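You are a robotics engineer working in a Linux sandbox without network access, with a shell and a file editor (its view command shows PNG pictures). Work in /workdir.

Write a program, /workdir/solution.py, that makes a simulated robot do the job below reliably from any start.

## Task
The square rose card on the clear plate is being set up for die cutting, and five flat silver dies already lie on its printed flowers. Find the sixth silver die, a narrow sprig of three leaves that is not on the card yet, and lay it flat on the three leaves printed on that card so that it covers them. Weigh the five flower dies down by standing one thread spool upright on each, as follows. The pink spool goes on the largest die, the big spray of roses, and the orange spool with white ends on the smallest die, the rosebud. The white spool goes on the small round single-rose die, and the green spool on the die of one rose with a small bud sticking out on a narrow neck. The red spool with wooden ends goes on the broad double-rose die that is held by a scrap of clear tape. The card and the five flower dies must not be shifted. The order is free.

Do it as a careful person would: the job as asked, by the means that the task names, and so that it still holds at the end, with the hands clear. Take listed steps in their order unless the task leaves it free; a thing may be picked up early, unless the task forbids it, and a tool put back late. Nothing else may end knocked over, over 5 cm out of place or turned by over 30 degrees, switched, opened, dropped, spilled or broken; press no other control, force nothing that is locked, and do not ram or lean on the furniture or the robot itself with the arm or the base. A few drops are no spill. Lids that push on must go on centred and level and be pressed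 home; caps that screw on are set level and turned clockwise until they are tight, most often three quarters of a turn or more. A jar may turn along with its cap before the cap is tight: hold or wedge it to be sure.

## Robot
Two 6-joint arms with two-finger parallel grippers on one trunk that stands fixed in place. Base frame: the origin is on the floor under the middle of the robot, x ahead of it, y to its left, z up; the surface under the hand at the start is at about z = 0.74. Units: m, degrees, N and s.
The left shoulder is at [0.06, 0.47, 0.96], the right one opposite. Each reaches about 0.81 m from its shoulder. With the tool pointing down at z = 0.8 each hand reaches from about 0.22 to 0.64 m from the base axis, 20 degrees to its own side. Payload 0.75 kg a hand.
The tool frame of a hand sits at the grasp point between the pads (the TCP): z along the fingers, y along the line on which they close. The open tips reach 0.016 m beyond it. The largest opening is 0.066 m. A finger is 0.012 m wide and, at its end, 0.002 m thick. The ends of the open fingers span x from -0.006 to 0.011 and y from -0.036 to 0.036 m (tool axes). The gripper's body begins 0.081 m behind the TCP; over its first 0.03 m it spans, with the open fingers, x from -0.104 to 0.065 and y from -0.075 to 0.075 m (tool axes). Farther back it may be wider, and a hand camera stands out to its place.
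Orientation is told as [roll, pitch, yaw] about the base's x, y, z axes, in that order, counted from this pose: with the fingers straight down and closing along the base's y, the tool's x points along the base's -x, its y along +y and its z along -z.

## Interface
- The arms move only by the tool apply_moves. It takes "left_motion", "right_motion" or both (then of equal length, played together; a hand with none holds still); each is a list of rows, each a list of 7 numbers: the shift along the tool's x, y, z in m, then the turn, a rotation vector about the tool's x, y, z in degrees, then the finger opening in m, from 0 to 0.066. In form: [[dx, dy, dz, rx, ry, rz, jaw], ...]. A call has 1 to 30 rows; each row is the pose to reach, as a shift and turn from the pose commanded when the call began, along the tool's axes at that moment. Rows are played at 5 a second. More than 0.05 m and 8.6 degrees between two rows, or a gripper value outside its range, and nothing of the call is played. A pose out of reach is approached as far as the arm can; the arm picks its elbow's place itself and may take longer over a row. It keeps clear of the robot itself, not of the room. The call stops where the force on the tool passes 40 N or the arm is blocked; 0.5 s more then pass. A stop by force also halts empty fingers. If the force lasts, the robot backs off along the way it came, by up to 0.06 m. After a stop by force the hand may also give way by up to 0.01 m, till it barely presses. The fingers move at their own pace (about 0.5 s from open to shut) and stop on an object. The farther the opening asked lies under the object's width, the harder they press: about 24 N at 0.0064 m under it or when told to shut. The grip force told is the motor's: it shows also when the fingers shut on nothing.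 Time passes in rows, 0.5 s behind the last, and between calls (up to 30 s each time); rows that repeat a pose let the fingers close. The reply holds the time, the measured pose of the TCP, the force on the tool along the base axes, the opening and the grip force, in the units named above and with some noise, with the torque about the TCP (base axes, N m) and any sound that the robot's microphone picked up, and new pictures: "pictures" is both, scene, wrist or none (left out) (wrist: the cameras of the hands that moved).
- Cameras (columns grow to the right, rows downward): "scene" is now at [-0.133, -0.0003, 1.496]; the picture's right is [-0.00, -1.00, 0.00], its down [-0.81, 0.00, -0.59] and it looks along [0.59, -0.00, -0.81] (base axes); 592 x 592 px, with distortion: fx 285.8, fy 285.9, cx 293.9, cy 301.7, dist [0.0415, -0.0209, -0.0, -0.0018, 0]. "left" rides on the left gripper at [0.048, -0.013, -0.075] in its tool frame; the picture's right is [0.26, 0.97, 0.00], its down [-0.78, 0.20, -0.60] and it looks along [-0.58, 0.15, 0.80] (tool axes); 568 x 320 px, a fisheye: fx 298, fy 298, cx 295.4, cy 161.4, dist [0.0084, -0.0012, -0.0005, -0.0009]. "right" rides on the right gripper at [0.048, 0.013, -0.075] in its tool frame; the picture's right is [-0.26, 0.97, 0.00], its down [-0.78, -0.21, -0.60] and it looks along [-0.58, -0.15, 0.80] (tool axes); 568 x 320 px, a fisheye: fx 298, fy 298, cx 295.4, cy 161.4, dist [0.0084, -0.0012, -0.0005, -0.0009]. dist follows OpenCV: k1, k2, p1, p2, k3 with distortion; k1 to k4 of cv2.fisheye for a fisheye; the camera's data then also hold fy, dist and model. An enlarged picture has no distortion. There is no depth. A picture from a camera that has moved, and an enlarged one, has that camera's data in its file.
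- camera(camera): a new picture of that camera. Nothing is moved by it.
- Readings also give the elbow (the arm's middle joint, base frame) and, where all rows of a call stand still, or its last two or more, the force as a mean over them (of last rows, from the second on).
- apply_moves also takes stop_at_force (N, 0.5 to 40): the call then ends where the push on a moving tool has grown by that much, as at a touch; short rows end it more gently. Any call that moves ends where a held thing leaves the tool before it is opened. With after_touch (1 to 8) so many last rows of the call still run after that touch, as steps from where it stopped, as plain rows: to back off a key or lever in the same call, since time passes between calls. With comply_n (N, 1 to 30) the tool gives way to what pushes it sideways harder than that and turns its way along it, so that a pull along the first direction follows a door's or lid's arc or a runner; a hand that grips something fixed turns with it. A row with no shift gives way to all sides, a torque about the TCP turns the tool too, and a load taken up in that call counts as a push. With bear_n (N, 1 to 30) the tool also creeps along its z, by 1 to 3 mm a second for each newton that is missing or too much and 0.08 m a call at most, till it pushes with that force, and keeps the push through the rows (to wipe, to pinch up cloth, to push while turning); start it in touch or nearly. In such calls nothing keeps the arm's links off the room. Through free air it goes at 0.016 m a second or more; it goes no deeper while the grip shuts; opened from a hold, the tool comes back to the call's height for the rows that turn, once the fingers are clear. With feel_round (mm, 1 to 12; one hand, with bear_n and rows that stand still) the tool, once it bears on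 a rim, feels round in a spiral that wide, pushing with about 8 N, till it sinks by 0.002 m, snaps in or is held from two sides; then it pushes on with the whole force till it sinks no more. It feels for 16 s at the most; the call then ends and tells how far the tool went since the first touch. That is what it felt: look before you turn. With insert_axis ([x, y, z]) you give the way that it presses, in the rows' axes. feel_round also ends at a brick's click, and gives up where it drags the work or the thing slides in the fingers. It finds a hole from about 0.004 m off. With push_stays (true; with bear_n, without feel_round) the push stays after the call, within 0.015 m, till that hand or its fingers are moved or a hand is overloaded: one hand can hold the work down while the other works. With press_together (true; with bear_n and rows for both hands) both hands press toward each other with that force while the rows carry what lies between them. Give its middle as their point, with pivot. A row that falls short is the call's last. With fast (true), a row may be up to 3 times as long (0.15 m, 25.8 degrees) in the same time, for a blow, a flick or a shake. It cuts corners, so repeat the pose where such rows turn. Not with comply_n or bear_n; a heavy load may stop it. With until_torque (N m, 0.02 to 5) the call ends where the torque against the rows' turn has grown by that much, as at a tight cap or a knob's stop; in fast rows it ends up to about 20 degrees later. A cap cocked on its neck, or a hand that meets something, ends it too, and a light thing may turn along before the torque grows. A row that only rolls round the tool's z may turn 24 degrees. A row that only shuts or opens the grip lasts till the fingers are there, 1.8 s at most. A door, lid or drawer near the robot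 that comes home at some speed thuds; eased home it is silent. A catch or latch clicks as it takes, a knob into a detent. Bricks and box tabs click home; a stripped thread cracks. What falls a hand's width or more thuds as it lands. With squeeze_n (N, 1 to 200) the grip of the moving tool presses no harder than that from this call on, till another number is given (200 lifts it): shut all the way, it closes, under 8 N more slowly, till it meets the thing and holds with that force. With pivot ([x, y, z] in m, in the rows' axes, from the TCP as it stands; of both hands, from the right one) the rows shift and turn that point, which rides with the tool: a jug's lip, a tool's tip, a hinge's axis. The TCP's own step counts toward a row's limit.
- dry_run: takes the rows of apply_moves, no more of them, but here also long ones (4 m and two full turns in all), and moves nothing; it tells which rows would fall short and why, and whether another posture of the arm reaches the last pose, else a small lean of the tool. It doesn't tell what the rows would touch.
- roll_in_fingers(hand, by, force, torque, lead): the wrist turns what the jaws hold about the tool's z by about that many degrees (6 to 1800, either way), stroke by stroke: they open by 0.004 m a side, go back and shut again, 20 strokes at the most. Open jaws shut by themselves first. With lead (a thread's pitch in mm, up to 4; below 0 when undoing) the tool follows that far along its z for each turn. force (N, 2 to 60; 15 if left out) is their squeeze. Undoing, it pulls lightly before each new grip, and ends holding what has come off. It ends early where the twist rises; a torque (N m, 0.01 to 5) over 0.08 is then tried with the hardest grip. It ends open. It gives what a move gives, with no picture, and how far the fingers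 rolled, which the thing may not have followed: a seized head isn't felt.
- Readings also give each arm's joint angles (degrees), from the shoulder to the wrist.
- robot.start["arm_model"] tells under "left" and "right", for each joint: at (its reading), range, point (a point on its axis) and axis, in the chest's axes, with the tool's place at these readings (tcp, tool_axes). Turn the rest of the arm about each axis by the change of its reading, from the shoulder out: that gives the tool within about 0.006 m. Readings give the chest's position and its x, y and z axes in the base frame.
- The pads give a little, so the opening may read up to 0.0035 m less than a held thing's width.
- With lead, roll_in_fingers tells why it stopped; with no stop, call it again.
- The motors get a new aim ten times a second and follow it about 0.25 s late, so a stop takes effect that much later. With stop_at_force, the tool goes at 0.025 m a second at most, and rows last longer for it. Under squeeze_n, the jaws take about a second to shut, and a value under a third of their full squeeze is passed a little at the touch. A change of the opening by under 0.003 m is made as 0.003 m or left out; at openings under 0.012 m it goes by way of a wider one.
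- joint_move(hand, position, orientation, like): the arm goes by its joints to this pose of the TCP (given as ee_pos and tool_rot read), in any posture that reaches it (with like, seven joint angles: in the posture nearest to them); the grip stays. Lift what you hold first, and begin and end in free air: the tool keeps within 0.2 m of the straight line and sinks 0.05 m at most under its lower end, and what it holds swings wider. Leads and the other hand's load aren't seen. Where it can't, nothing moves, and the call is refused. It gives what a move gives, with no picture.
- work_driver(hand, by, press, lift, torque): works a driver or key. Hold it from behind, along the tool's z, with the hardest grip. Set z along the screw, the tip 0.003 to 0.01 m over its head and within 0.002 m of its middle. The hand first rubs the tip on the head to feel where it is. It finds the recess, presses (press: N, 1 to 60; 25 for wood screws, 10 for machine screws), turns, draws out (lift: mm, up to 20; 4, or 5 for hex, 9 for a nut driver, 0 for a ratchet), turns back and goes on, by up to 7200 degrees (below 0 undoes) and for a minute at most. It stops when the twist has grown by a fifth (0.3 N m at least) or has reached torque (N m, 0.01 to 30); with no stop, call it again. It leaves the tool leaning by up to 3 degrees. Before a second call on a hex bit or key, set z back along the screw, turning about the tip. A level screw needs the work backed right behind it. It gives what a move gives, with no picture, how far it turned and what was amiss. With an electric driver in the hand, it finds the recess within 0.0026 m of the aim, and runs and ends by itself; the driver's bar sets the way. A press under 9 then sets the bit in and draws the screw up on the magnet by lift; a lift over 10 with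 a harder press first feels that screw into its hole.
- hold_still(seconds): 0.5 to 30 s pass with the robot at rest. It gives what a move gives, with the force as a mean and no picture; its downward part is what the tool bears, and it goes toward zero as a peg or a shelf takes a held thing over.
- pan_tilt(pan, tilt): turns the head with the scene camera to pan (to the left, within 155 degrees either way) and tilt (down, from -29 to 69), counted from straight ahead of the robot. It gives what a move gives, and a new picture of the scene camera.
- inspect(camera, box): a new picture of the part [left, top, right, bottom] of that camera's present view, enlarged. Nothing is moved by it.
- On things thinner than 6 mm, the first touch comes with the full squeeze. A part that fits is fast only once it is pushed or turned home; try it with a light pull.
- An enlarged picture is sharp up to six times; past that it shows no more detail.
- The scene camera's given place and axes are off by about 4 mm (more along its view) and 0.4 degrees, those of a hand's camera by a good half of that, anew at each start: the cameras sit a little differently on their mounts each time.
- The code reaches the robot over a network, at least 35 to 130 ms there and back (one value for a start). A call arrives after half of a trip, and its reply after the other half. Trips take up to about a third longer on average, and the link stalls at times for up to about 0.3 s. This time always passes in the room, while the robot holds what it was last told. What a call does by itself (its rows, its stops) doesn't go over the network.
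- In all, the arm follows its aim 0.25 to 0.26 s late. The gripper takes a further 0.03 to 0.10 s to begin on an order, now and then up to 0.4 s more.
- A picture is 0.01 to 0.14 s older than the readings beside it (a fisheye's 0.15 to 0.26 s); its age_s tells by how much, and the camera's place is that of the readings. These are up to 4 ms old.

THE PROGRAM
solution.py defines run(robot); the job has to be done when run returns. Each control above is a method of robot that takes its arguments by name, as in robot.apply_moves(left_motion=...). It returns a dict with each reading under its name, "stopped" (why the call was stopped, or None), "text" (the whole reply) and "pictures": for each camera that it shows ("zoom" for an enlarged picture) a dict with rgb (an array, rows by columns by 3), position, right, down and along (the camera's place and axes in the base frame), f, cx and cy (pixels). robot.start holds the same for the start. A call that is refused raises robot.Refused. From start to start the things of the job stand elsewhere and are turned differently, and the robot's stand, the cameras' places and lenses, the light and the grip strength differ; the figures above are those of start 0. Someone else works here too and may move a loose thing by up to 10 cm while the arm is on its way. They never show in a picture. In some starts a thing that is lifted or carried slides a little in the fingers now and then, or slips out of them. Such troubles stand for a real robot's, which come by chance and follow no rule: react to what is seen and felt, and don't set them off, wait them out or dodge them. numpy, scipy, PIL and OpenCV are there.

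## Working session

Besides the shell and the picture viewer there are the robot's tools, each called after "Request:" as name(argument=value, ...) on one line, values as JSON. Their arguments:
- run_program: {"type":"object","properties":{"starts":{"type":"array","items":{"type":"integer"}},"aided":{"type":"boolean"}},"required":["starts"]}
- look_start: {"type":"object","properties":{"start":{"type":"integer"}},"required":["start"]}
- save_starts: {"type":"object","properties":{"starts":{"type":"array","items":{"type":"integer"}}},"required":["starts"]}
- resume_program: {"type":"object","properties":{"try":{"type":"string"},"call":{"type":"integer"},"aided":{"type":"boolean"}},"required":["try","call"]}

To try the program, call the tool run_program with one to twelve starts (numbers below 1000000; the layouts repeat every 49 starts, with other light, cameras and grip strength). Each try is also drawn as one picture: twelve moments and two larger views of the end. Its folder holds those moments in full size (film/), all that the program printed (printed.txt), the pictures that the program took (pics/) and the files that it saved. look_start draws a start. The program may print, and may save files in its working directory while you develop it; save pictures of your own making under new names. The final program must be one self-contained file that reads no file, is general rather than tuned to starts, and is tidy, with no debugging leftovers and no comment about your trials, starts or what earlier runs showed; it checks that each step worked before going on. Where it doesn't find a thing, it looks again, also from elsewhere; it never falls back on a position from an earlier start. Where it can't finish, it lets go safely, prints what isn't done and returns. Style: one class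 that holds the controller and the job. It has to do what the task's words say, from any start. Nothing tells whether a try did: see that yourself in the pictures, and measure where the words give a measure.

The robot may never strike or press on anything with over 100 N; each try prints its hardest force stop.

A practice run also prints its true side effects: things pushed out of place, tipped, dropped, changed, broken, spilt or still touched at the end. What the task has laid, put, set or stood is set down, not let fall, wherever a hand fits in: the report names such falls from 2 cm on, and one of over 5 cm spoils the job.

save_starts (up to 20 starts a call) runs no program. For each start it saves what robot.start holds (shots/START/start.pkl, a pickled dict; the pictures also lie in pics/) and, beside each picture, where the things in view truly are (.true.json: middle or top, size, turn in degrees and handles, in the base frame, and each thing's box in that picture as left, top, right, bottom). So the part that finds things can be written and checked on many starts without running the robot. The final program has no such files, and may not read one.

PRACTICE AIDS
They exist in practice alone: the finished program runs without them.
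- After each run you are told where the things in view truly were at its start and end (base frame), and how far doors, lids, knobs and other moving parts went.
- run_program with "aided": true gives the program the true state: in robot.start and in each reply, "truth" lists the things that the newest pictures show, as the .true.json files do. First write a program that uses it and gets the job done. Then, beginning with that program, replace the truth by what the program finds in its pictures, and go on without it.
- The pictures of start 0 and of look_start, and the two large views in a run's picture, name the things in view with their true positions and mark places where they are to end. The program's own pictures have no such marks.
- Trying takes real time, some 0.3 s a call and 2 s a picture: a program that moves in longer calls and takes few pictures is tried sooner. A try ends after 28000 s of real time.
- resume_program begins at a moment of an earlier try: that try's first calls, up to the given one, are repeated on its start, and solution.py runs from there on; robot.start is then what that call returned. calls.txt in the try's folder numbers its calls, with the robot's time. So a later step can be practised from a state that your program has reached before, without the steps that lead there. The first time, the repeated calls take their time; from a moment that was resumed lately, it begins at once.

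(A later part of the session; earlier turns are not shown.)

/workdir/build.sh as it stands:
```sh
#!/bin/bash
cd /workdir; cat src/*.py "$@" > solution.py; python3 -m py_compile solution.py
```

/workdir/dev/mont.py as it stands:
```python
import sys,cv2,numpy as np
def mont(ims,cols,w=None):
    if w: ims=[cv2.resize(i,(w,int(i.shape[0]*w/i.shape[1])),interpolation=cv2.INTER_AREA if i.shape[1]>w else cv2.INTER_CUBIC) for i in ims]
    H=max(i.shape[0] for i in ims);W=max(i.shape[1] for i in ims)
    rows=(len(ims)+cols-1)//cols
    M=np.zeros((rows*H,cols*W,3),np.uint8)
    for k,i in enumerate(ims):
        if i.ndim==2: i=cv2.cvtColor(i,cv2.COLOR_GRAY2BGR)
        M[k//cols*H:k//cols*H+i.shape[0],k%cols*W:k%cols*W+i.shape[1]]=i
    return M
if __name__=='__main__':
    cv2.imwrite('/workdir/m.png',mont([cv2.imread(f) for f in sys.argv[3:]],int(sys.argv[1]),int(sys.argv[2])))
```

```bash
cd /workdir && cat src/60_job.py
```

```text
    def calibrate(self, hand):
        """Learn, once, where the hand's camera sits and how the arm lies off its readings."""
        arm = self.arms[hand]
        if arm.calibrated:
            return
        fixes = 0
        for aside, lean, distance in ((0, 20, 0.15), (25, 30, 0.12), (-20, 10, 0.17), (0, 35, 0.2)):
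            heading = self.outward(hand, self.card[:3, 3]) + rad(aside) * np.sign(arm.shoulder[1])
            poses = [backed(hand_pose(self.card[:3, 3], heading, rad(lean + more)), distance) for more in range(0, 30, 4)]
            self.travel(hand, next((pose for pose in poses if self.strain(hand, pose) < IMPOSSIBLE), poses[-1]))
            if not arm.calibrated:
                self.find_mount(hand)
                arm.calibrated = True
            fixes += self.fix_on_card(hand, self.hand_view(hand))
            if fixes == 2:
                return
        arm.calibrated = False
        raise Trouble(f"the {hand} camera does not see the card")

    def find_card(self):
        """Find the card, and correct the scene camera so that the card lies level at its known height."""
        for y in (0, -0.3, 0.3):
            middle = np.array([0.48, y, CARD_Z])
            _, guess = match(self.scene_view(middle, 0.6), middle, 0.2, CARD_MODEL, rad(np.arange(0, 360, 3)), 0.0025)[0]
            view = self.scene_view(guess[:3, 3], 0.32)
            found = max((fit(view, guess @ flat([0, 0, 0], quarter * np.pi / 2), CARD_MODEL,
                             spread([0.004, 0.004, 0.006], [0.007, 0.007, 0.03])) for quarter in range(4)),
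                        key=lambda found: found.count)
            if found.share > 0.55:
                self.card = flat([*found.pose[:2, 3], CARD_Z], yaw_of(found.pose))
                self.scene_fix = self.card @ inv(found.pose)
                return
        raise Trouble("the card is not to be seen")

    def floor(self, point):
        """The height on which a spool would stand at this place."""
        on_card = np.abs(apply(inv(self.card), [*point[:2], CARD_Z])[:2]).max() < CARD_HALF + 0.01
        return CARD_Z + DIE_THICK if on_card else TABLE_Z

    def spools_in(self, view, middle, reach):
        """The foot and the tints of each upright spool that the view shows."""
        found = []
        for score, top in match(view, [*middle[:2], TABLE_Z + 0.044], reach, SPOOL_TOP_MODEL, count=7):
            if score > 0.45:
                eye, height = view.camera[:3, 3], self.floor(top[:3, 3])
                foot = eye + (top[:3, 3] - eye) * (height + 0.042 - eye[2]) / (top[2, 3] - eye[2]) - [0, 0, 0.042]
                spool = fit(view, flat(foot), spool_model, spread([0.002, 0.002, 0.0007], 0.004))
                if spool.share > 0.5:
                    found.append((np.array([*spool.pose[:2, 3], height]), spool_tints(view, spool.pose)))
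        return found

    def survey(self):
        """Find the spools and tell them apart; look farther out, then with the hands, for any that is missing."""
        found = []
        for look in self.looks(TABLE_Z):
            for foot, tints in self.spools_in(*look):
                if not np.isnan(tints).any() and all(norm(foot - other) > 0.02 for other, _ in found):
                    found.append((foot, tints))
            unlike = np.array([[norm(tints - usual) for _, tints in found] for _, usual in SPOOLS.values()])
            self.spools = {list(SPOOLS)[row]: found[column][0]
                           for row, column in zip(*linear_sum_assignment(unlike ** 2)) if unlike[row, column] < 0.5}
            if len(self.spools) == len(SPOOLS):
                break

    def looks(self, height):
        """Views of the table as (view, middle, reach), the likeliest first."""
        for hand in HANDS:
            self.park(hand)
        for x, y in ((0.42, -0.17), (0.42, 0.19), (0.7, 0), (0.42, -0.55), (0.42, 0.55)):
            middle = np.array([x, y, height])
            yield self.scene_view(middle, 0.52), middle, 0.24
        for hand in HANDS:
            self.calibrate(hand)
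            for x, y in ((0.32, 0.1), (0.45, 0.25)):
                middle = np.array([x, y * np.sign(self.arms[hand].shoulder[1]), height])
                self.travel(hand, backed(hand_pose(middle, self.outward(hand, middle), rad(15)), 0.17))
                yield self.hand_view(hand), middle, 0.15
            self.park(hand)

    def obstacles(self, but=None):
        posts = [(*foot[:2], SPOOL_RADIUS, foot[2] + SPOOL_HEIGHT) for name, foot in self.spools.items() if name != but]
        return posts if self.jar is None else posts + [(*self.jar[:2], JAR_RADIUS, LID_Z)]

    def card_view(self, hand, *hidden):
        """A whole picture of the hand's camera with the spools and other given things left out."""
        view = self.hand_view(hand)
        for points in [spool_points(flat(foot)) for foot in self.spools.values()] + list(hidden):
            hide(view, points)
        return view

    # ------------------------------------------------------------ carrying

    def carry(self, hand, goal, load, obstacles):
        """Carry a load (its points in the tool frame) to a pose, low round the obstacles if there is a way."""
        start, points = self.tool(hand), np.vstack([hand_points(self.readings[hand + "_opening"]), load])
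        wanted = min(0.012, clearance([start, goal], points, obstacles) - 0.001)
        step, middle = gap(goal, start), (start[:2, 3] + goal[:2, 3]) / 2
        ticks = np.arange(-0.18, 0.181, 0.02)
        ways = [([goal], 0)]
        for via in np.dstack(np.meshgrid(ticks, ticks)).reshape(-1, 2) + middle:
            before, after = norm(via - start[:2, 3]), norm(via - goal[:2, 3])
            pose = frame([*via, max(start[2, 3], goal[2, 3])], nudged(start, step * before / (before + after))[:3, :3])
            ways.append(([pose, goal], before + after))
        ways += [([raised(start, rise), raised(goal, rise), goal], 1 + rise) for rise in (0.045, 0.1)]
        for way, _ in sorted(ways, key=lambda entry: entry[1]):
            poses = [pose for a, b in zip([start] + way, way) for pose in between(a, b, 0.01)]
            if clearance(poses, points, obstacles) >= wanted and max(self.strain(hand, pose) for pose in poses[::3]) < IMPOSSIBLE:
                return self.move(hand, *way, speed=0.1)
        raise Trouble("there is no free way to carry the load")

    def lower(self, hand, pose, held):
        """Bring the tool straight down onto a pose from just above it, minding its point `held`."""
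        self.settle(hand, raised(pose, 0.003), 0.001, held, tries=4)
        self.move(hand, pose, speed=0.01)

    # ------------------------------------------------------------ the leaf die

    def find_leaf(self):
        for view, middle, reach in self.looks(LID_Z):
            score, leaf = match(view, middle, reach, LEAF_MODEL, rad(np.arange(0, 360, 5)), 0.0012)[0]
            if score > 0.35 and self.floor(leaf[:3, 3]) == TABLE_Z:
                self.jar = leaf[:3, 3]
                return leaf
        raise Trouble("the leaf die is not to be seen")

    def see_leaf(self, hand, leaf, shift=0.002, spin=0.03):
        view = self.hand_view(hand, leaf[:3, 3])
        found = fit(view, leaf, LEAF_MODEL, spread(shift, [0.004, 0.004, spin]))
        if found.share < 0.45 or found.count < 35:
            raise Trouble("the leaf die is not where it was seen")
        return level(found.pose), view

    def see_overhang(self, hand, leaf, shift, spin):
        """The leaf die's pose from above, and the lid's middle in the die's frame."""
        self.grip(hand, OPEN, rows=1)
        self.travel(hand, backed(self.easiest(hand, leaf[:3, 3], yaw_of(leaf), (10, 20, 0, 30)), 0.07))
        leaf, view = self.see_leaf(hand, leaf, shift, spin)
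        _, lid = match(view, leaf[:3, 3], 0.02, LID_MODEL)[0]
        lid = fit(view, lid, LID_MODEL, spread([0.002, 0.002, 0.0002], 0.002))
        if lid.share < 0.5:
            raise Trouble("the lid under the leaf die is not to be seen")
        self.jar = lid.pose[:3, 3]
        return leaf, apply(inv(leaf), self.jar)

    def easiest(self, hand, point, heading, leans, held=(0, 0, 0)):
        """The pose with the first of these leans (degrees) that the arm can take."""
        for lean in leans:
            pose = hand_pose(point, heading, rad(lean), held)
            if max(self.strain(hand, pose), self.strain(hand, overhead(pose))) < IMPOSSIBLE:
                return pose
        raise Trouble(f"the {hand} arm cannot reach {np.round(point, 3)}")

    def push_leaf(self, hand, leaf, lid):
        """Slide the die back over the lid's edge, by its far tip, till that tip is nearly flush with the lid."""
        pusher = inv(leaf) @ self.easiest(hand, apply(leaf, LEAF_TIP + [0.006, 0, -0.0025]), yaw_of(leaf),
                                          (8, 15, 0, 22, 30), FINGERTIP)
        self.move(hand, raised(leaf @ pusher, 0.02))
        self.grip(hand, 0.002, rows=5)
        leaf, _ = self.see_leaf(hand, leaf)
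        self.move(hand, leaf @ pusher, speed=0.03)
        leaf, _ = self.see_leaf(hand, leaf, 0.0015)
        self.settle(hand, leaf @ pusher, 0.001, tries=4)
        slide = LEAF_TIP[0] - lid[0] - LID_RADIUS - 0.0005
        self.move(hand, leaf @ frame([-0.0045 - slide, 0, 0]) @ pusher, speed=0.012)
        self.move(hand, leaf @ frame([-slide, 0, 0.004]) @ pusher, raised(leaf @ pusher, 0.03), speed=0.04)
        return leaf @ frame([-slide, 0, 0])

    def see_held(self, hand, held, model, cov, middle=(0, 0, 0)):
        """Where the thing in the fingers now lies in the tool frame."""
        tool = self.tool(hand)
        found = fit(self.hand_view(hand, apply(tool @ held, middle), 230), tool @ held, model, cov)
        if self.readings[hand + "_opening"] < 0.006 or found.share < 0.45:
            raise Trouble(f"the {hand} hand does not hold its load")
        return inv(tool) @ found.pose

    def lay_leaf(self):
        leaf, goal = self.find_leaf(), self.card @ LEAF_ON_CARD
        hand = min(HANDS, key=lambda hand: norm(leaf[:3, 3] - self.arms[hand].shoulder))
        waist = LEAF_WAIST - [0, 0, 0.0024]
        pincher = inv(goal) @ self.easiest(hand, apply(goal, waist), yaw_of(goal), range(22, 40, 2), FINGERTIP)
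        self.calibrate(hand)
        leaf, lid = self.see_overhang(hand, leaf, 0.005, 0.06)
        for _ in range(3):
            if lid[0] < 0.0075:
                leaf, lid = self.see_overhang(hand, self.push_leaf(hand, leaf, lid), 0.003, 0.1)
        if lid[0] < 0.006:
            raise Trouble("the leaf die does not overhang the lid enough")

        self.grip(hand, 0.026, rows=1)
        for height in (0.02, 0.006):
            self.move(hand, raised(leaf @ pincher, height), speed=0.06)
            leaf, _ = self.see_leaf(hand, leaf)
        self.lower(hand, leaf @ pincher, FINGERTIP)
        self.settle(hand, leaf @ pincher, 0.001, FINGERTIP, tries=3)
        self.grip(hand, 0, rows=7, squeeze_n=12)
        held = inv(self.tool(hand)) @ leaf
        self.move(hand, leaf @ frame([-0.004, 0, 0.012]) @ pincher, speed=0.03)
        held = self.see_held(hand, held, LEAF_MODEL, spread(0.003, [0.04, 0.04, 0.12]))

        self.move(hand, self.leaf_pose(goal, held, LID_Z - CARD_Z + 0.008), speed=0.1)
        for height in (0.03, 0.012, 0.005):
            self.move(hand, self.leaf_pose(goal, held, height), speed=0.08)
            held = self.see_held(hand, held, LEAF_MODEL, spread(0.002, 0.05))
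            self.fix_on_card(hand, self.card_view(hand, leaf_points(self.tool(hand) @ held)))
        self.lower(hand, self.leaf_pose(goal, held, 0), held[:3, 3])
        self.settle(hand, self.leaf_pose(goal, held, 0), 0.001, held[:3, 3], tries=3)
        self.grip(hand, self.readings[hand + "_opening"] + 0.006)
        self.move(hand, raised(self.tool(hand), 0.02), speed=0.04)
        self.grip(hand, OPEN, rows=1)
        self.move(hand, backed(self.tool(hand), 0.04))
        self.fix_on_card(hand, self.card_view(hand))
        self.see_leaf(hand, goal)
        self.leaf_laid = True

    def leaf_pose(self, goal, held, height):
        """The tool's pose with the die over its goal and the fingertips `height` above where they let go."""
        pose = goal @ inv(held)
        return raised(pose, CARD_Z + max(0.0023 + CARD_Z - apply(pose, FINGERTIP)[2], 0.002) + height - goal[2, 3])

    # ------------------------------------------------------------ the spools

    def goal_of(self, name):
        return apply(self.card, [*centroid(FLOWER_DIES[SPOOLS[name][0]]), DIE_THICK])

    def stands(self, name):
        return name in self.spools and norm(self.spools[name] - self.goal_of(name)) < 0.006

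    def best_grasp(self, hand, foot, lean, opening, obstacles):
        """The cost and heading of the best way to have the fingers round a spool at `foot`."""
        points, choices = hand_points(opening), [(IMPOSSIBLE, 0)]
        for heading in self.outward(hand, foot) + rad(np.arange(-120, 121, 10)):
            pose = spool_grasp(foot, heading, lean)
            cost = max(self.strain(hand, pose), self.strain(hand, overhead(pose)))
            if cost < min(choices)[0]:
                room = clearance(between(overhead(pose), pose, 0.02), points, obstacles)
                choices.append((cost + (IMPOSSIBLE if room < 0.002 else (0.012 / room) ** 2), heading))
        return min(choices)

    def plan(self, name, foot, goal):
        """The easiest way for one hand to take a spool from `foot` to `goal`; it leans alike at both."""
        plans, obstacles = [], self.obstacles(name)
        for hand in HANDS:
            for lean in rad(np.arange(6, 39, 4)):
                take, heading = self.best_grasp(hand, foot, lean, ROUND_SPOOL, obstacles)
                leave, goal_heading = self.best_grasp(hand, goal, lean, OFF_SPOOL, obstacles)
                cost = take + leave + ((lean - rad(16)) / rad(12)) ** 2
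                plans.append(SimpleNamespace(cost=cost, hand=hand, lean=lean, heading=heading,
                                             goal=goal, goal_heading=goal_heading))
        return min(plans, key=lambda plan: plan.cost)

    def see_spool(self, hand, name, shift):
        foot = self.spools[name]
        found = fit(self.hand_view(hand), flat(foot), spool_model, spread(shift, 0.012))
        if found.share < 0.5 or found.count < 45:
            raise Trouble(f"the {name} spool is not where it was seen")
        self.spools[name] = found.pose[:3, 3]

    def take_spool(self, name, plan):
        """Grip the spool and lift it a little; gives its pose in the tool frame."""
        hand = plan.hand
        self.calibrate(hand)

        def grasp():
            return spool_grasp(self.spools[name], plan.heading, plan.lean)

        self.arms[hand].opening = OPEN
        self.travel(hand, backed(grasp(), 0.085))
        self.see_spool(hand, name, 0.005)
        self.arms[hand].opening = ROUND_SPOOL
        self.move(hand, backed(grasp(), 0.038), speed=0.08)
        self.see_spool(hand, name, 0.002)
        self.move(hand, grasp(), speed=0.06)
        self.see_spool(hand, name, 0.002)
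        self.settle(hand, grasp(), 0.0018, tries=3)
        self.grip(hand, 0, rows=6, squeeze_n=20)
        held = inv(self.tool(hand)) @ flat(self.spools.pop(name))
        self.move(hand, raised(self.tool(hand), CARD_Z + 0.015 - (self.tool(hand) @ held)[2, 3]), speed=0.05)
        return self.see_held(hand, held, spool_model, spread(0.002, 0.04), [0, 0, SPOOL_HEIGHT / 2])

    def spool_pose(self, plan, held, height):
        """The tool's pose with the held spool upright, `height` above its goal."""
        pose = spool_grasp(plan.goal, plan.goal_heading, plan.lean)
        tilt = np.cross((pose @ held)[:3, 2], [0, 0, 1])
        axes = turn(tilt) @ pose[:3, :3]
        return frame(plan.goal + [0, 0, height] - axes @ held[:3, 3], axes)

    def stand_spool(self, name):
        plan = self.plan(name, self.spools[name], self.goal_of(name))
        if plan.cost >= IMPOSSIBLE:
            raise Trouble(f"no hand can take the {name} spool to its die")
        hand = plan.hand
        held = self.take_spool(name, plan)
        self.carry(hand, self.spool_pose(plan, held, 0.014), spool_points(held), self.obstacles())
        held = self.see_held(hand, held, spool_model, spread(0.002, 0.04), [0, 0, SPOOL_HEIGHT / 2])
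        self.fix_on_card(hand, self.card_view(hand, spool_points(self.tool(hand) @ held)))
        self.move(hand, self.spool_pose(plan, held, 0.0045), speed=0.03)
        self.lower(hand, self.spool_pose(plan, held, 0.0012), held[:3, 3])
        self.grip(hand, OFF_SPOOL)
        self.spools[name] = plan.goal
        self.move(hand, backed(self.tool(hand), 0.05), speed=0.06)
        self.see_spool(hand, name, 0.002)

    # ------------------------------------------------------------ the job

    def run(self):
        for hand in HANDS:
            self.park(hand)
        self.find_card()
        self.survey()
        for name in ["leaf", *SPOOLS]:
            for _ in range(3):
                try:
                    if name == "leaf":
                        self.lay_leaf()
                    else:
                        self.stand_spool(name)
                    self.survey()
                    break
                except Trouble as trouble:
                    print(trouble)
                    self.survey()


def run(robot):
    DieSetter(robot).run()
```

```bash
cd /workdir && cat dev/dbg.py dev/show.py; cut -c1-160 src/20_shapes.py | head -60
```

```text
import pickle, time, functools
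np.set_printoptions(precision=1, suppress=True, linewidth=170)
_fit, _run = fit, run
SHOTS, LOG, JOB = [], [], []
def log(*a):
    LOG.append(' '.join(str(x) for x in a))
def fit(view, guess, model, cov, seek=True):
    r = _fit(view, guess, model, cov, seek)
    name = {id(CARD_MODEL): 'card', id(LEAF_MODEL): 'leaf', id(LID_MODEL): 'lid', id(spool_model): 'spool'}.get(id(model), 'other')
    O = inv(view.camera) @ r.pose
    SHOTS.append(dict(name=name, pic=view.picture, camera=view.camera.copy(), guess=guess, cov=cov, pose=r.pose, free=view.free, uv=pixels(view.picture, apply(O, model(O)[0])), share=r.share, scene=view.camera[2, 3] > 1.3))
    if not (name == 'spool' and view.camera[2, 3] > 1.3):
        log('   #%d %s %.2f n%d d' % (len(SHOTS) - 1, name, r.share, r.count), r.twist[:3] * 1000, np.degrees(r.twist[3:]), 'at', r.pose[:3, 3] * 1000, 'yaw %.1f tilt %.1f' % (np.degrees(yaw_of(r.pose)), np.degrees(np.arccos(min(r.pose[2, 2], 1)))))
    return r
def true_of(reply, name):
    return [t for t in reply.get('truth', []) if t['name'].startswith(name)]
TRUTH = {}
def truth_news(reply):
    for t in reply.get('truth') or []:
        if 'centre' in t and any(k in t['name'] for k in ('die', 'spool', 'card', 'bead jar lid')):
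            v = (*t['centre'], t.get('yaw'), t.get('tilt')); old = TRUTH.setdefault(t['name'], [])
            if v not in old:
                if len(old) >= (5 if 'spool' in t['name'] else 1): log('      TRUE', t['name'], v)
                old.append(v)
class Spy:
    def __init__(s, r): s.r = r; s.start = r.start; s.n = 0
    def __getattr__(s, k):
        def call(**kw):
            s.n += 1; r = getattr(s.r, k)(**kw); truth_news(r)
            if r.get('stopped'): log('   STOPPED', s.n, r['stopped'])
            for line in str(r.get('text', '')).splitlines():
                if 'sound' in line or 'heard' in line: log('   SOUND', s.n, line)
            return r
        return call
def traced(name):
    f = getattr(DieSetter, name)
    @functools.wraps(f)
    def g(self, *a, **k):
        r = f(self, *a, **k); tag = '%s c%d t%.0f' % (name, self.robot.n, self.readings['t'])
        if name in ('move', 'settle'):
            G = a[-1] if name == 'move' else a[1]; T = self.tool(a[0]); log(' ', tag, a[0][0], 'to', G[:3, 3] * 1000, 'miss', gap(G, T)[:3] * 1000, 'h%.0f l%.0f' % (np.degrees(heading_of(G)), np.degrees(np.arccos(-G[2, 2]))))
        elif name == 'grip': log(' ', tag, a, r)
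        elif name == 'survey': log(tag, {k: v * 1000 for k, v in self.spools.items()})
        elif name == 'plan': log(tag, a[0], r.hand, 'cost %.1f' % r.cost, np.degrees([r.lean, r.heading, r.goal_heading]))
        elif name == 'see_held': log(' ', tag, r[:3, 3] * 1000, r[:3, 2] * 57.3, self.readings[a[0] + '_opening'])
        elif name == 'see_overhang': log(' ', tag, r[1] * 1000)
        return r
    setattr(DieSetter, name, g)
for _n in ('move', 'settle', 'grip', 'survey', 'plan', 'see_held', 'see_overhang'): traced(_n)
_print = print
def print(*a):
    _print(*a); log('PRINT', *a)
def dump():
    pickle.dump(SHOTS, open('shots.pkl', 'wb')); open('log.txt', 'w').write('\n'.join(LOG) + '\n')
def run(robot):
    try: _run(Spy(robot))
    finally: dump()
import sys,pickle,cv2,numpy as np
sys.path.insert(0,'/workdir/dev')
from mont import mont
def draw(s):
    im=s['pic']['rgb'][...,::-1].copy(); im=(255*(im/255.)**0.8).astype(np.uint8)
    im[s['free']==0,0]=90
    for u in s['uv'][::1 if s['name']!='card' else 2]:
        if np.abs(u).max()<3000: cv2.circle(im,tuple(np.int32(u*16)),8,(0,255,0),-1,cv2.LINE_AA,4)
    return im
if __name__=='__main__':
    S=pickle.load(open(sys.argv[1]+'/shots.pkl','rb')); ims=[]
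    for i in sys.argv[4:]:
        im=draw(S[int(i)]); cv2.putText(im,i,(4,20),0,0.7,(0,255,255),2); ims.append(im)
    cv2.imwrite('/workdir/m.png',mont(ims,int(sys.argv[2]),int(sys.argv[3])))


# Outlines in mm: of the flower dies and the print about the card's middle, of the leaf die about its own.
FLOWER_DIES = {
    "rose spray": outline("""
        18.9,12.9 17.7,4.3 13.7,2.3 13.3,0.5 19.3,-0.5 20.7,-2.9 16.1,-7.5 10.5,-8.9 10.5,-10.5
        19.3,-12.1 27.3,-12.5 28.7,-15.1 27.7,-19.1 29.9,-22.7 32.7,-24.1 32.3,-26.5 28.3,-27.3
        23.3,-25.5 19.9,-25.9 15.3,-19.1 10.3,-14.1 4.3,-12.5 -1.7,-7.9 -2.9,-8.5 -3.1,-12.1
        -4.9,-12.7 -7.7,-9.1 -11.3,-8.1 -9.1,-12.1 -7.9,-22.1 -8.9,-27.1 -13.5,-32.9 -17.1,-29.7
        -21.1,-27.7 -23.7,-21.1 -24.3,-12.5 -26.3,-12.9 -27.5,-15.5 -33.7,-17.7 -38.7,-19.9
        -40.1,-16.1 -39.7,-8.1 -36.3,-2.1 -30.1,2.3 -42.7,13.9 -50.7,15.1 -54.3,13.9 -54.7,17.9
        -57.7,21.9 -59.1,32.9 -62.3,30.7 -70.9,29.5 -70.3,39.9 -72.1,48.9 -70.1,56.9 -62.1,61.9
        -67.7,71.3 -66.3,72.3 -58.3,63.9 -56.3,59.9 -55.5,53.9 -48.7,55.1 -42.7,53.9 -36.7,50.9
        -35.7,60.9 -32.3,65.5 -25.7,67.1 -21.1,65.5 -19.9,54.3 -13.9,54.3 -13.7,60.7 -10.7,61.5
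        -9.7,54.5 -3.1,51.9 -0.1,48.9 0.1,45.5 -2.1,43.5 -0.1,33.1 6.3,32.3 17.3,19.9"""),
    "double rose": outline("""
        71.7,33.9 69.9,25.9 65.7,22.9 62.7,15.9 56.3,14.3 46.9,16.3 42.9,15.3 37.7,18.7 34.9,29.1
        33.9,20.9 31.7,19.7 30.3,21.3 29.9,26.3 24.9,25.5 16.9,32.5 15.9,36.3 11.7,40.5 6.9,39.9
        4.7,42.3 4.3,56.9 8.3,62.3 14.9,64.3 17.3,68.3 25.7,69.5 28.3,71.3 31.3,69.9 34.9,71.5
        40.3,68.9 48.3,68.3 52.3,66.3 54.7,61.9 54.9,52.3 60.3,51.5 65.3,47.5 67.7,41.3 70.3,38.9"""),
    "single rose": outline("""
        71.1,-15.3 67.9,-22.5 61.3,-26.7 57.3,-27.1 51.3,-32.5 47.7,-31.3 45.5,-34.3 43.3,-32.5
        43.7,-29.5 40.7,-23.1 38.1,-22.5 34.1,-16.1 32.7,-9.1 36.5,-5.7 38.3,0.9 51.3,7.5 57.3,6.7
        62.3,2.9 68.9,-8.1 67.9,-12.1"""),
    "rose and bud": outline("""
        -12.7,-53.1 -13.7,-58.1 -16.3,-62.1 -16.9,-67.1 -21.7,-70.1 -29.7,-70.7 -34.3,-73.3
        -39.7,-73.1 -42.3,-71.3 -44.3,-73.5 -47.1,-70.7 -50.7,-70.7 -57.1,-66.1 -61.7,-65.1
        -65.3,-57.7 -64.3,-50.1 -60.3,-44.1 -59.7,-39.7 -53.5,-38.9 -53.5,-37.1 -68.7,-36.9
        -73.1,-32.5 -73.7,-21.7 -70.7,-20.1 -69.1,-15.7 -62.3,-13.1 -59.7,-8.9 -51.7,-9.5
        -45.1,-14.1 -43.9,-23.7 -38.3,-24.3 -37.5,-26.5 -39.7,-28.1 -46.3,-28.7 -46.7,-31.3
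        -27.1,-29.5 -23.1,-37.1 -19.1,-47.7 -15.1,-48.9"""),
    "rosebud": outline("""
        18.7,-42.1 16.7,-44.5 16.1,-48.1 13.3,-48.9 13.3,-53.1 10.3,-56.7 3.9,-59.1 3.7,-63.1
        1.3,-64.1 -0.1,-59.1 -6.7,-50.1 -8.5,-43.1 -8.1,-38.1 -2.7,-32.7 5.3,-32.1 12.3,-33.3
        17.3,-37.7"""),
}
PRINTED_LEAVES = [
    outline("""
        70.1,-38.3 67.7,-43.1 65.7,-48.5 61.3,-52.5 55.9,-53.7 49.9,-52.5 51.3,-48.1 53.7,-42.1
        58.5,-37.5 64.3,-36.5"""),
    outline("""
        47.5,-54.7 41.9,-57.7 36.3,-59.9 31.9,-59.9 26.9,-57.1 23.1,-52.3 28.7,-49.1 34.9,-46.7
        39.5,-47.3 43.9,-50.3"""),
    outline("""
        27.3,-58.7 25.3,-64.1 22.5,-69.5 17.9,-73.1 12.9,-74.1 6.9,-72.9 8.3,-68.1 11.3,-62.1
        16.3,-57.7 21.9,-56.7"""),
]
LEAF_DIE = outline("""
    28.7,5.9 23.9,6.2 19.9,5.4 15.4,1.8 13.9,1.0 12.2,1.2 14.1,3.9 13.7,6.5 12.7,7.4 9.5,7.4 6.9,3.2
    3.6,7.7 2.2,9.1 -6.0,11.7 -12.3,10.7 -12.9,10.3 -12.6,7.7 -13.5,5.8 -17.4,7.5 -21.4,8.0
    -26.3,7.4 -29.7,5.5 -34.4,1.8 -36.8,-1.0 -36.4,-1.8 -28.6,-5.1 -24.8,-6.1 -15.7,-3.2 -11.2,1.1
    -10.4,2.6 -8.7,-0.5 -7.2,-2.0 -1.0,-4.8 5.0,-4.9 8.2,-4.5 10.0,-2.8 12.0,-3.3 17.5,-6.1
    22.1,-7.1 26.9,-6.7 32.3,-4.2 34.7,-2.6 36.6,0.7 36.6,1.5""")
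```

```bash
cd /workdir && ./build.sh dev/dbg.py && echo ok
```

```text
ok
```

Request:
run_program(starts=[0], aided=true)

```text
start 0: the program ran to its end; ended at 266 s after 190 calls; force stops 0; side effects: none; picture: runs/016_start0/film.png
truly, at the start (base frame, m): leaf trio die middle [0.521, -0.251, 0.837], turned -90.0 degrees; leaves printed on the pink topper top [0.525, -0.056, 0.746], turned -92.0 degrees; thread spool middle [0.334, 0.247, 0.762], turned 1.0 degrees; rose spray die middle [0.47, 0.021, 0.746], turned -92.0 degrees; thread spool middle [0.329, -0.163, 0.762], turned -43.0 degrees; rose and bud die middle [0.444, -0.038, 0.746], turned -92.0 degrees; thread spool middle [0.329, 0.17, 0.762], turned 46.0 degrees; double rose die middle [0.528, 0.043, 0.746], turned -92.0 degrees; thread spool middle [0.403, 0.25, 0.762], turned 99.0 degrees; single rose die middle [0.54, -0.014, 0.746], turned -92.0 degrees; thread spool middle [0.296, -0.067, 0.762], turned 156.0 degrees; rosebud die middle [0.492, -0.048, 0.746], turned -92.0 degrees; bead jar lid middle [0.52, -0.25, 0.829], turned -90.0 degrees; lamp head middle [0.627, 0.163, 1.196], turned to -0.0 degrees (shut 0.0, open 60.0); bead jar middle [0.52, -0.25, 0.786], turned -90.0 degrees; brown non-stick liner middle [0.474, 0.034, 0.74], turned -90.0 degrees
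truly, at the end (base frame, m): leaf trio die middle [0.521, -0.058, 0.746], turned -95.0 degrees; thread spool middle [0.468, 0.023, 0.768], turned -18.0 degrees; rose spray die middle [0.47, 0.021, 0.746], turned -92.0 degrees; thread spool middle [0.44, -0.041, 0.768], turned -63.0 degrees; rose and bud die middle [0.443, -0.039, 0.746], turned -92.0 degrees; thread spool middle [0.526, 0.044, 0.768], turned 72.0 degrees; double rose die middle [0.528, 0.043, 0.746], turned -92.0 degrees; thread spool middle [0.54, -0.013, 0.768], turned 26.0 degrees; single rose die middle [0.54, -0.014, 0.746], turned -92.0 degrees; thread spool middle [0.491, -0.045, 0.768], turned 110.0 degrees; rosebud die middle [0.493, -0.047, 0.746], turned -92.0 degrees; frosted plastic shim middle [0.341, 0.424, 0.74], turned -52.0 degrees; bead jar lid middle [0.52, -0.25, 0.829], turned -90.0 degrees; bead jar middle [0.52, -0.25, 0.786], turned -90.0 degrees; clear grid ruler middle [0.585, 0.374, 0.741], turned 23.0 degrees; lamp head middle [0.627, 0.163, 1.196], turned to -0.0 degrees (shut 0.0, open 60.0)
truly, parts that move: lamp head turns from 0 (shut) to 60 (open) degrees: -0 at the start, -0 to -0 on the way, -0 at the end
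```

View /workdir/runs/016_start0/film.png

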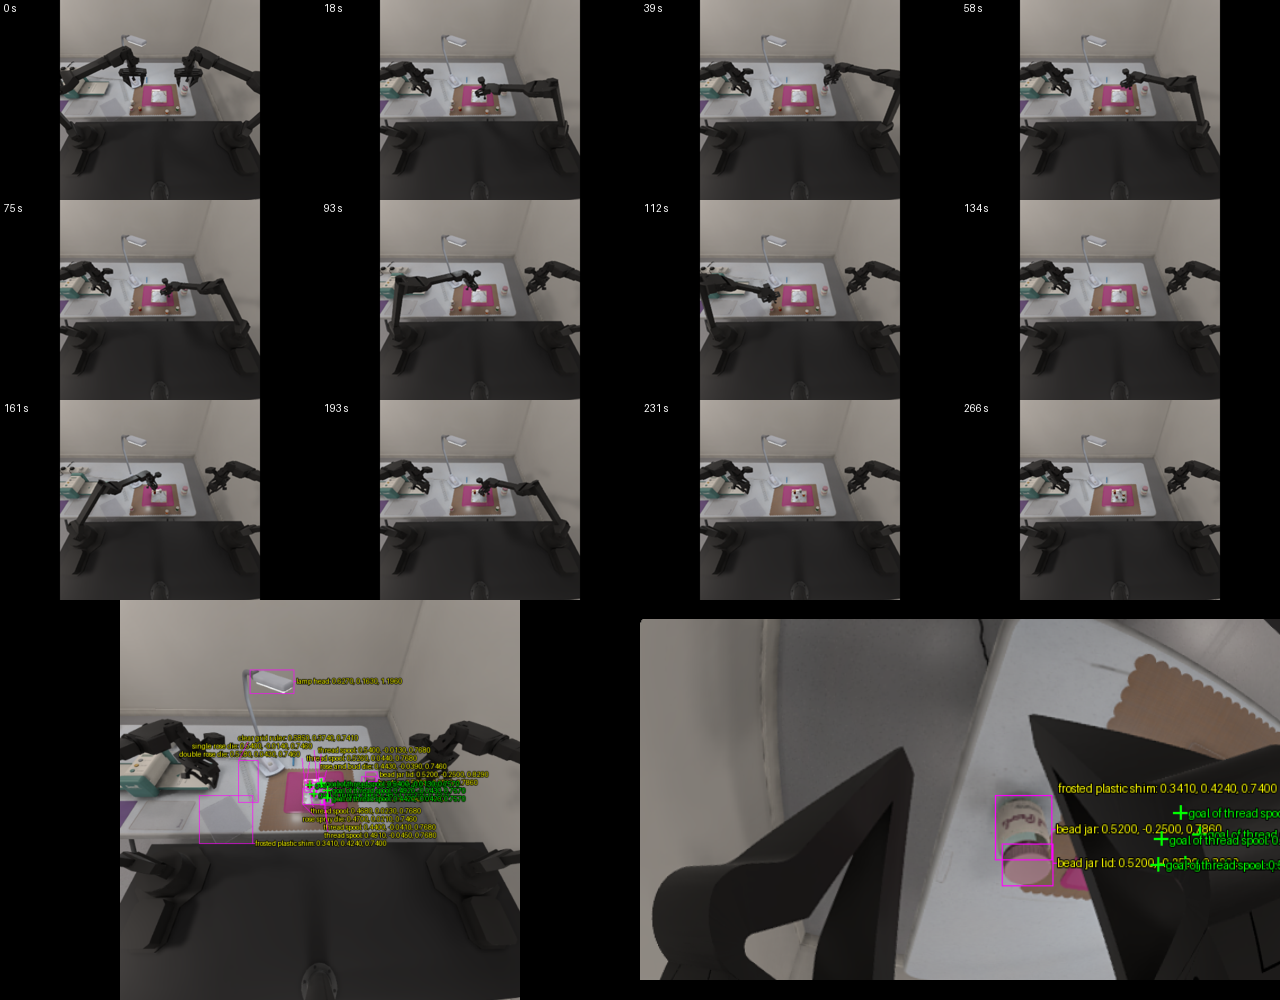

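```bash
cd /workdir && ls runs/016_start0 runs/016_start0/film; cut -c1-170 runs/016_start0/log.txt | head -120
```

```text
runs/016_start0:
calls.txt
film
film.png
log.txt
pics
printed.txt
shots.pkl
solution.py

runs/016_start0/film:
00_0s.png
01_18s.png
02_39s.png
03_58s.png
04_75s.png
05_93s.png
06_112s.png
07_134s.png
08_161s.png
09_193s.png
10_231s.png
11_266s.png
   #0 card 0.82 n1074 d [-2.1  0.1  1. ] [ 0.  -0.2  1. ] at [482.9   0.2 746.7] yaw -2.0 tilt 0.2
   #1 card 0.34 n444 d [-1.3 10.9 12. ] [ 0.6 -1.   1.8] at [474.   -0.7 757.7] yaw 88.8 tilt 1.2
   #2 card 0.33 n434 d [10.9  1.3 11.9] [-0.9 -0.6  1.8] at [474.   -0.7 757.6] yaw 178.8 tilt 1.1
   #3 card 0.33 n431 d [  1.3 -10.9  11.9] [-0.6  1.   1.8] at [474.1  -0.7 757.6] yaw -91.2 tilt 1.2
survey c6 t3 {'white': array([398.2, 247.8, 740.3]), 'red': array([324.8, 168.3, 740.3]), 'orange': array([292.4, -68. , 740.3]), 'pink': array([329.6, 245.1, 740.3]), 'g
  move c8 t10 r to [448.6 -37.9 886.7] miss [-0.5 -0.3  0.3] h48 l20
  grip c9 t12 ('right', 0.03) 0.03
   #9 other 1.00 n84 d [ 0.9 -0.6 -5.9] [ 0.  -0.1 -0.1] at [447.8 -39.8 891.6] yaw -131.7 tilt 160.0
  grip c11 t15 ('right', 0.066) 0.066
   #10 other 1.00 n84 d [ 0.6 -0.7 -5.2] [ 0.  -0.1 -0. ] at [447.7 -40.3 890.8] yaw -131.6 tilt 160.3
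   #11 card 0.82 n735 d [ 4.9 -3.5 -2.3] [-0.7  0.5 -0.4] at [487.7  -3.4 743.4] yaw -2.4 tilt 0.9
  move c14 t18 r to [427.7 -23.2 849.6] miss [0.2 0.7 1.2] h23 l30
   #12 card 0.78 n733 d [ 1.7  0.7 -0.4] [-0.1 -0.  -0.1] at [484.7   0.9 745.3] yaw -2.1 tilt 0.1
  grip c16 t19 ('right', 0.066) 0.066
  move c17 t22 r to [ 505.5 -257.7  904.9] miss [ 1.4  0.1 -1.2] h30 l10
   #13 leaf 0.76 n202 d [ 1.9 -0.2 -2.9] [ 0.  -0.1 -2. ] at [ 517.7 -250.9  833.1] yaw 28.0 tilt 0.1
   #14 lid 0.58 n70 d [-0.2  0.   0.4] [ 0.  0. -0.] at [ 516.6 -249.9  833.5] yaw -0.0 tilt 0.0
  see_overhang c18 t22 [-0.6  1.4  0.4]
  move c19 t25 r to [ 560.6 -226.9  869.1] miss [-0.7 -1.2  0.2] h28 l8
  grip c20 t27 ('right', 0.002) 0.0023
   #15 leaf 0.72 n66 d [-0.6  0.1  0.7] [ 0.  -0.1  0.6] at [ 517.1 -251.1  833.7] yaw 28.6 tilt 0.1
  move c22 t29 r to [ 559.7 -226.6  849.7] miss [-1.  -0.3 -0.2] h29 l8
   #16 leaf 0.58 n68 d [ 0.2 -0.1  0.6] [ 0.   0.1 -0.3] at [ 517.3 -251.1  834.4] yaw 28.3 tilt 0.1
  settle c23 t29 r to [ 560.  -226.9  850.4] miss [-0.6 -0.5  0.4] h28 l8
      TRUE leaf trio die (0.513, -0.255, 0.837, -90.0, 0)
  move c24 t32 r to [ 546.2 -234.3  850.4] miss [-0.9 -0.3  1.5] h28 l8
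  move c25 t35 r to [ 560.  -226.9  880.4] miss [-0.1 -0.1 -1. ] h28 l8
  grip c26 t37 ('right', 0.066) 0.066
  move c27 t39 r to [ 496.8 -262.2  903.3] miss [-0.3 -0.4  0.6] h28 l10
   #17 leaf 0.76 n201 d [ 2.9  0.2 -1.4] [ 0.  -0.1 -0.5] at [ 510.  -254.9  833. ] yaw 27.8 tilt 0.1
   #18 lid 0.63 n76 d [ 0.4  0.3 -0.1] [ 0.   0.2 -0. ] at [ 517.3 -249.6  832.9] yaw 0.0 tilt 0.2
  see_overhang c28 t39 [ 9.   1.3 -0.1]
  grip c29 t40 ('right', 0.026) 0.0261
  move c30 t42 r to [ 488.1 -265.3  870.1] miss [-0.6 -0.1  0.3] h28 l22
   #19 leaf 0.68 n179 d [ 1.6  0.6 -0.3] [-0.  -0.   0.4] at [ 511.1 -253.7  832.7] yaw 28.2 tilt 0.0
  move c32 t44 r to [ 489.4 -264.2  855.8] miss [0.1 0.9 1.4] h28 l22
   #20 leaf 0.69 n182 d [-1.1  0.   1.3] [ 0.1  0.1 -0.1] at [ 510.2 -254.1  834. ] yaw 28.1 tilt 0.1
  settle c33 t44 r to [ 488.4 -264.6  854.1] miss [-0.8  0.4 -0.3] h28 l22
  move c34 t46 r to [ 488.4 -264.6  851.1] miss [ 0.7 -0.2  2. ] h28 l22
  settle c37 t50 r to [ 488.4 -264.6  851.1] miss [-0.2 -0.3  0.3] h28 l22
      TRUE leaf trio die (0.514, -0.256, 0.838, -90.0, 1)
  grip c38 t52 ('right', 0) 0.0122
      TRUE leaf trio die (0.508, -0.258, 0.846, -90.0, 1)
  move c39 t54 r to [ 484.9 -266.5  863.1] miss [0.8 0.4 2.5] h28 l22
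   #21 leaf 0.82 n125 d [ 1.3 -1.1  0.4] [-1.7  0.1  0.4] at [ 506.3 -256.3  842.8] yaw 28.5 tilt 2.1
  see_held c40 t54 [-16.4  -1.1  25.5] [-21.8   1.8 -53. ] 0.0122
      TRUE leaf trio die (0.522, -0.057, 0.85, -92.0, 1)
  move c41 t58 r to [496.6 -66.7 865.8] miss [ 0.8 -0.9  0.5] h25 l22
      TRUE leaf trio die (0.523, -0.058, 0.783, -92.0, 1)
  move c42 t60 r to [496.6 -66.7 797.5] miss [-0.3  0.4  0.3] h25 l22
   #22 leaf 0.66 n104 d [ 0.8 -0.2 -0.3] [ 3.5 -0.4  0.1] at [520.5 -56.8 779.6] yaw 25.9 tilt 3.5
  see_held c43 t60 [-17.1  -1.3  26. ] [-21.4  -1.7 -53.1] 0.0122
      TRUE leaf trio die (0.523, -0.058, 0.782, -92.0, 1)
   #23 card 0.86 n482 d [ 0.7  1.  -1. ] [0.1 0.2 0.2] at [483.7   1.2 744.7] yaw -1.8 tilt 0.3
      TRUE leaf trio die (0.522, -0.057, 0.764, -93.0, 2)
  move c45 t63 r to [495.4 -65.8 779.5] miss [ 0.4  0.4 -0.1] h25 l22
   #24 leaf 0.68 n107 d [ 0.3 -0.1 -0.3] [ 0.4 -0.2 -0. ] at [519.4 -56.9 761.6] yaw 25.6 tilt 0.6
  see_held c46 t63 [-17.3  -1.4  26.5] [-21.3  -2.1 -53.2] 0.0122
   #25 card 0.78 n339 d [ 0.3 -0.2  0.1] [-0.   0.1 -0. ] at [483.2   0.1 745.8] yaw -2.0 tilt 0.1
      TRUE leaf trio die (0.521, -0.057, 0.756, -93.0, 3)
  move c48 t64 r to [495.1 -65.7 772.5] miss [0.6 0.2 0.3] h25 l22
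   #26 leaf 0.67 n107 d [ 0.8 -0.2 -0.7] [-3.3 -0.   0.1] at [519.6 -56.8 753.4] yaw 25.6 tilt 3.5
  see_held c49 t64 [-17.8  -1.6  27.4] [-21.2   1.1 -53.2] 0.0122
      TRUE leaf trio die (0.522, -0.057, 0.756, -93.0, 3)
   #27 card 0.75 n297 d [-0.   0.2  0.1] [-0.   0.1 -0.1] at [482.9   0.5 745.8] yaw -2.0 tilt 0.1
      TRUE leaf trio die (0.522, -0.056, 0.755, -93.0, 2)
      TRUE leaf trio die (0.523, -0.055, 0.756, -93.0, 1)
      TRUE leaf trio die (0.521, -0.057, 0.751, -93.0, 2)
      TRUE leaf trio die (0.521, -0.057, 0.756, -93.0, 1)
  settle c54 t70 r to [494.7 -66.8 770.5] miss [-0.1  0.1 -0.8] h25 l22
      TRUE leaf trio die (0.52, -0.06, 0.75, -94.0, 1)
  move c55 t71 r to [494.7 -66.8 767.5] miss [1.2 2.5 1.7] h25 l22
      TRUE leaf trio die (0.522, -0.057, 0.75, -94.0, 1)
      TRUE leaf trio die (0.521, -0.058, 0.75, -95.0, 1)
      TRUE leaf trio die (0.521, -0.058, 0.751, -95.0, 1)
  settle c58 t75 r to [494.7 -66.8 767.5] miss [0.1 0.1 0.7] h25 l22
      TRUE leaf trio die (0.521, -0.058, 0.746, -95.0, 0)
  grip c59 t77 ('right', 0.0182) 0.0182
  move c60 t79 r to [495.  -66.3 787.2] miss [1.2 1.6 5. ] h25 l22
  grip c61 t81 ('right', 0.066) 0.0657
  move c62 t82 r to [480.5 -75.1 819.5] miss [ 1.2 -0.4  2.2] h25 l21
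   #28 card 0.77 n520 d [-0.4 -0.8 -0.3] [-0.1 -0.1 -0.1] at [482.5  -0.6 745.4] yaw -2.1 tilt 0.2
   #29 leaf 0.77 n203 d [-1.9 -0.4 -2.2] [ 0.  -0.3 -2.5] at [517.8 -57.7 743.5] yaw 23.2 tilt 0.3
  move c65 t87 r to [ 320.  -366.6 1000. ] miss [ 1.6 -0.6 -1.9] h31 l0
survey c67 t87 {'white': array([398.2, 247.9, 740.3]), 'red': array([324.8, 168.3, 740.3]), 'orange': array([292.4, -68. , 740.3]), 'pink': array([329.6, 245.1, 740.3]), 
plan c67 t87 white left cost 4.4 [ 26.   26.7 -45.6]
  move c68 t91 l to [448.6  38.4 886.7] miss [ 0.5 -0.7 -1.6] h-48 l20
  grip c69 t93 ('left', 0.03) 0.03
   #35 other 0.90 n76 d [ 1.5 -3.  -4.2] [ 0.2 -0.   0.1] at [444.7  38.6 891.5] yaw 131.7 tilt 159.9
  grip c71 t94 ('left', 0.066) 0.066
   #36 other 0.96 n81 d [ 1.1 -2.9 -3.2] [ 0.2 -0.   0. ] at [445.6  37.3 890.6] yaw 131.7 tilt 159.6
   #37 card 0.67 n647 d [6.9 0.1 1.6] [ 1.2 -1.4  0.7] at [489.8   0.1 747.3] yaw -1.3 tilt 1.8
  move c74 t98 l to [427.7  23.7 849.6] miss [-0.2  0.4 -0.3] h-23 l30
   #38 card 0.69 n616 d [-2.7 -7.3  1.3] [-0.8 -0.4 -0.6] at [480.   -6.9 747. ] yaw -2.6 tilt 0.9
  move c76 t103 l to [362.7 230.  853.7] miss [0.4 0.3 0.3] h27 l26
   #39 spool 0.72 n134 d [ 5.7  2.6 -2.6] [-0.1 -0.7  0. ] at [403.9 250.5 737.7] yaw 0.0 tilt 0.7
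  move c78 t105 l to [386.8 241.8 808.8] miss [ 0.6  1.  -0.2] h27 l26
   #40 spool 0.74 n137 d [-0.8 -0.4  0. ] [-0.7 -0.7  0. ] at [403.1 250.1 737.7] yaw 0.0 tilt 1.0
  move c80 t108 l to [400.9 249.  774.7] miss [-0.5  0.6  0.4] h27 l26
   #41 spool 0.91 n171 d [-0.8  0.5  0. ] [-0.3 -0.8 -0. ] at [402.3 250.6 737.8] yaw 0.0 tilt 0.9
  settle c81 t108 l to [400.  249.5 774.7] miss [-1.4  1.1  0.5] h27 l26
      TRUE thread spool (0.404, 0.248, 0.762, 99.0, 1)
  grip c82 t110 ('left', 0) 0.0228
      TRUE thread spool (0.405, 0.246, 0.784, 99.0, 1)
  move c83 t112 l to [402.8 247.8 796.9] miss [-0.5  1.   1. ] h27 l26
   #42 spool 0.71 n94 d [ 1.  -2.4  0.7] [ 0.1 -0.9  0. ] at [403.8 247.2 760.4] yaw 0.0 tilt 0.9
  see_held c84 t112 [14.9  0.3 32.2] [-24.1  -0.1 -52. ] 0.0228
      TRUE thread spool (0.54, -0.011, 0.785, 26.0, 0)
  move c85 t117 l to [534.  -13.9 796. ] miss [-1.2  0.3 -0.9] h-46 l25
   #43 spool 0.70 n93 d [-0.2  0.1 -0.2] [0.1 0.6 0. ] at [535.6 -13.8 761.2] yaw -72.4 tilt 0.6
  see_held c86 t117 [15.1  0.6 32.4] [-24.6  -0.5 -51.8] 0.0228
   #44 card 0.63 n202 d [ 1.3 -1.6 -1.2] [ 0.2  0.3 -0.1] at [484.2  -1.4 744.5] yaw -2.1 tilt 0.4
      TRUE thread spool (0.541, -0.014, 0.775, 25.0, 1)
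  move c88 t119 l to [533.9 -13.8 786.7] miss [-0.7  1.2 -1.6] h-46 l25
      TRUE thread spool (0.539, -0.012, 0.771, 25.0, 1)
      TRUE thread spool (0.538, -0.011, 0.77, 25.0, 1)
      TRUE thread spool (0.542, -0.015, 0.781, 25.0, 1)
      TRUE thread spool (0.54, -0.013, 0.773, 26.0, 1)
  settle c92 t124 l to [533.9 -13.8 786.4] miss [-0.7  0.4  0.8] h-46 l25
      TRUE thread spool (0.54, -0.013, 0.773, 25.0, 1)
```

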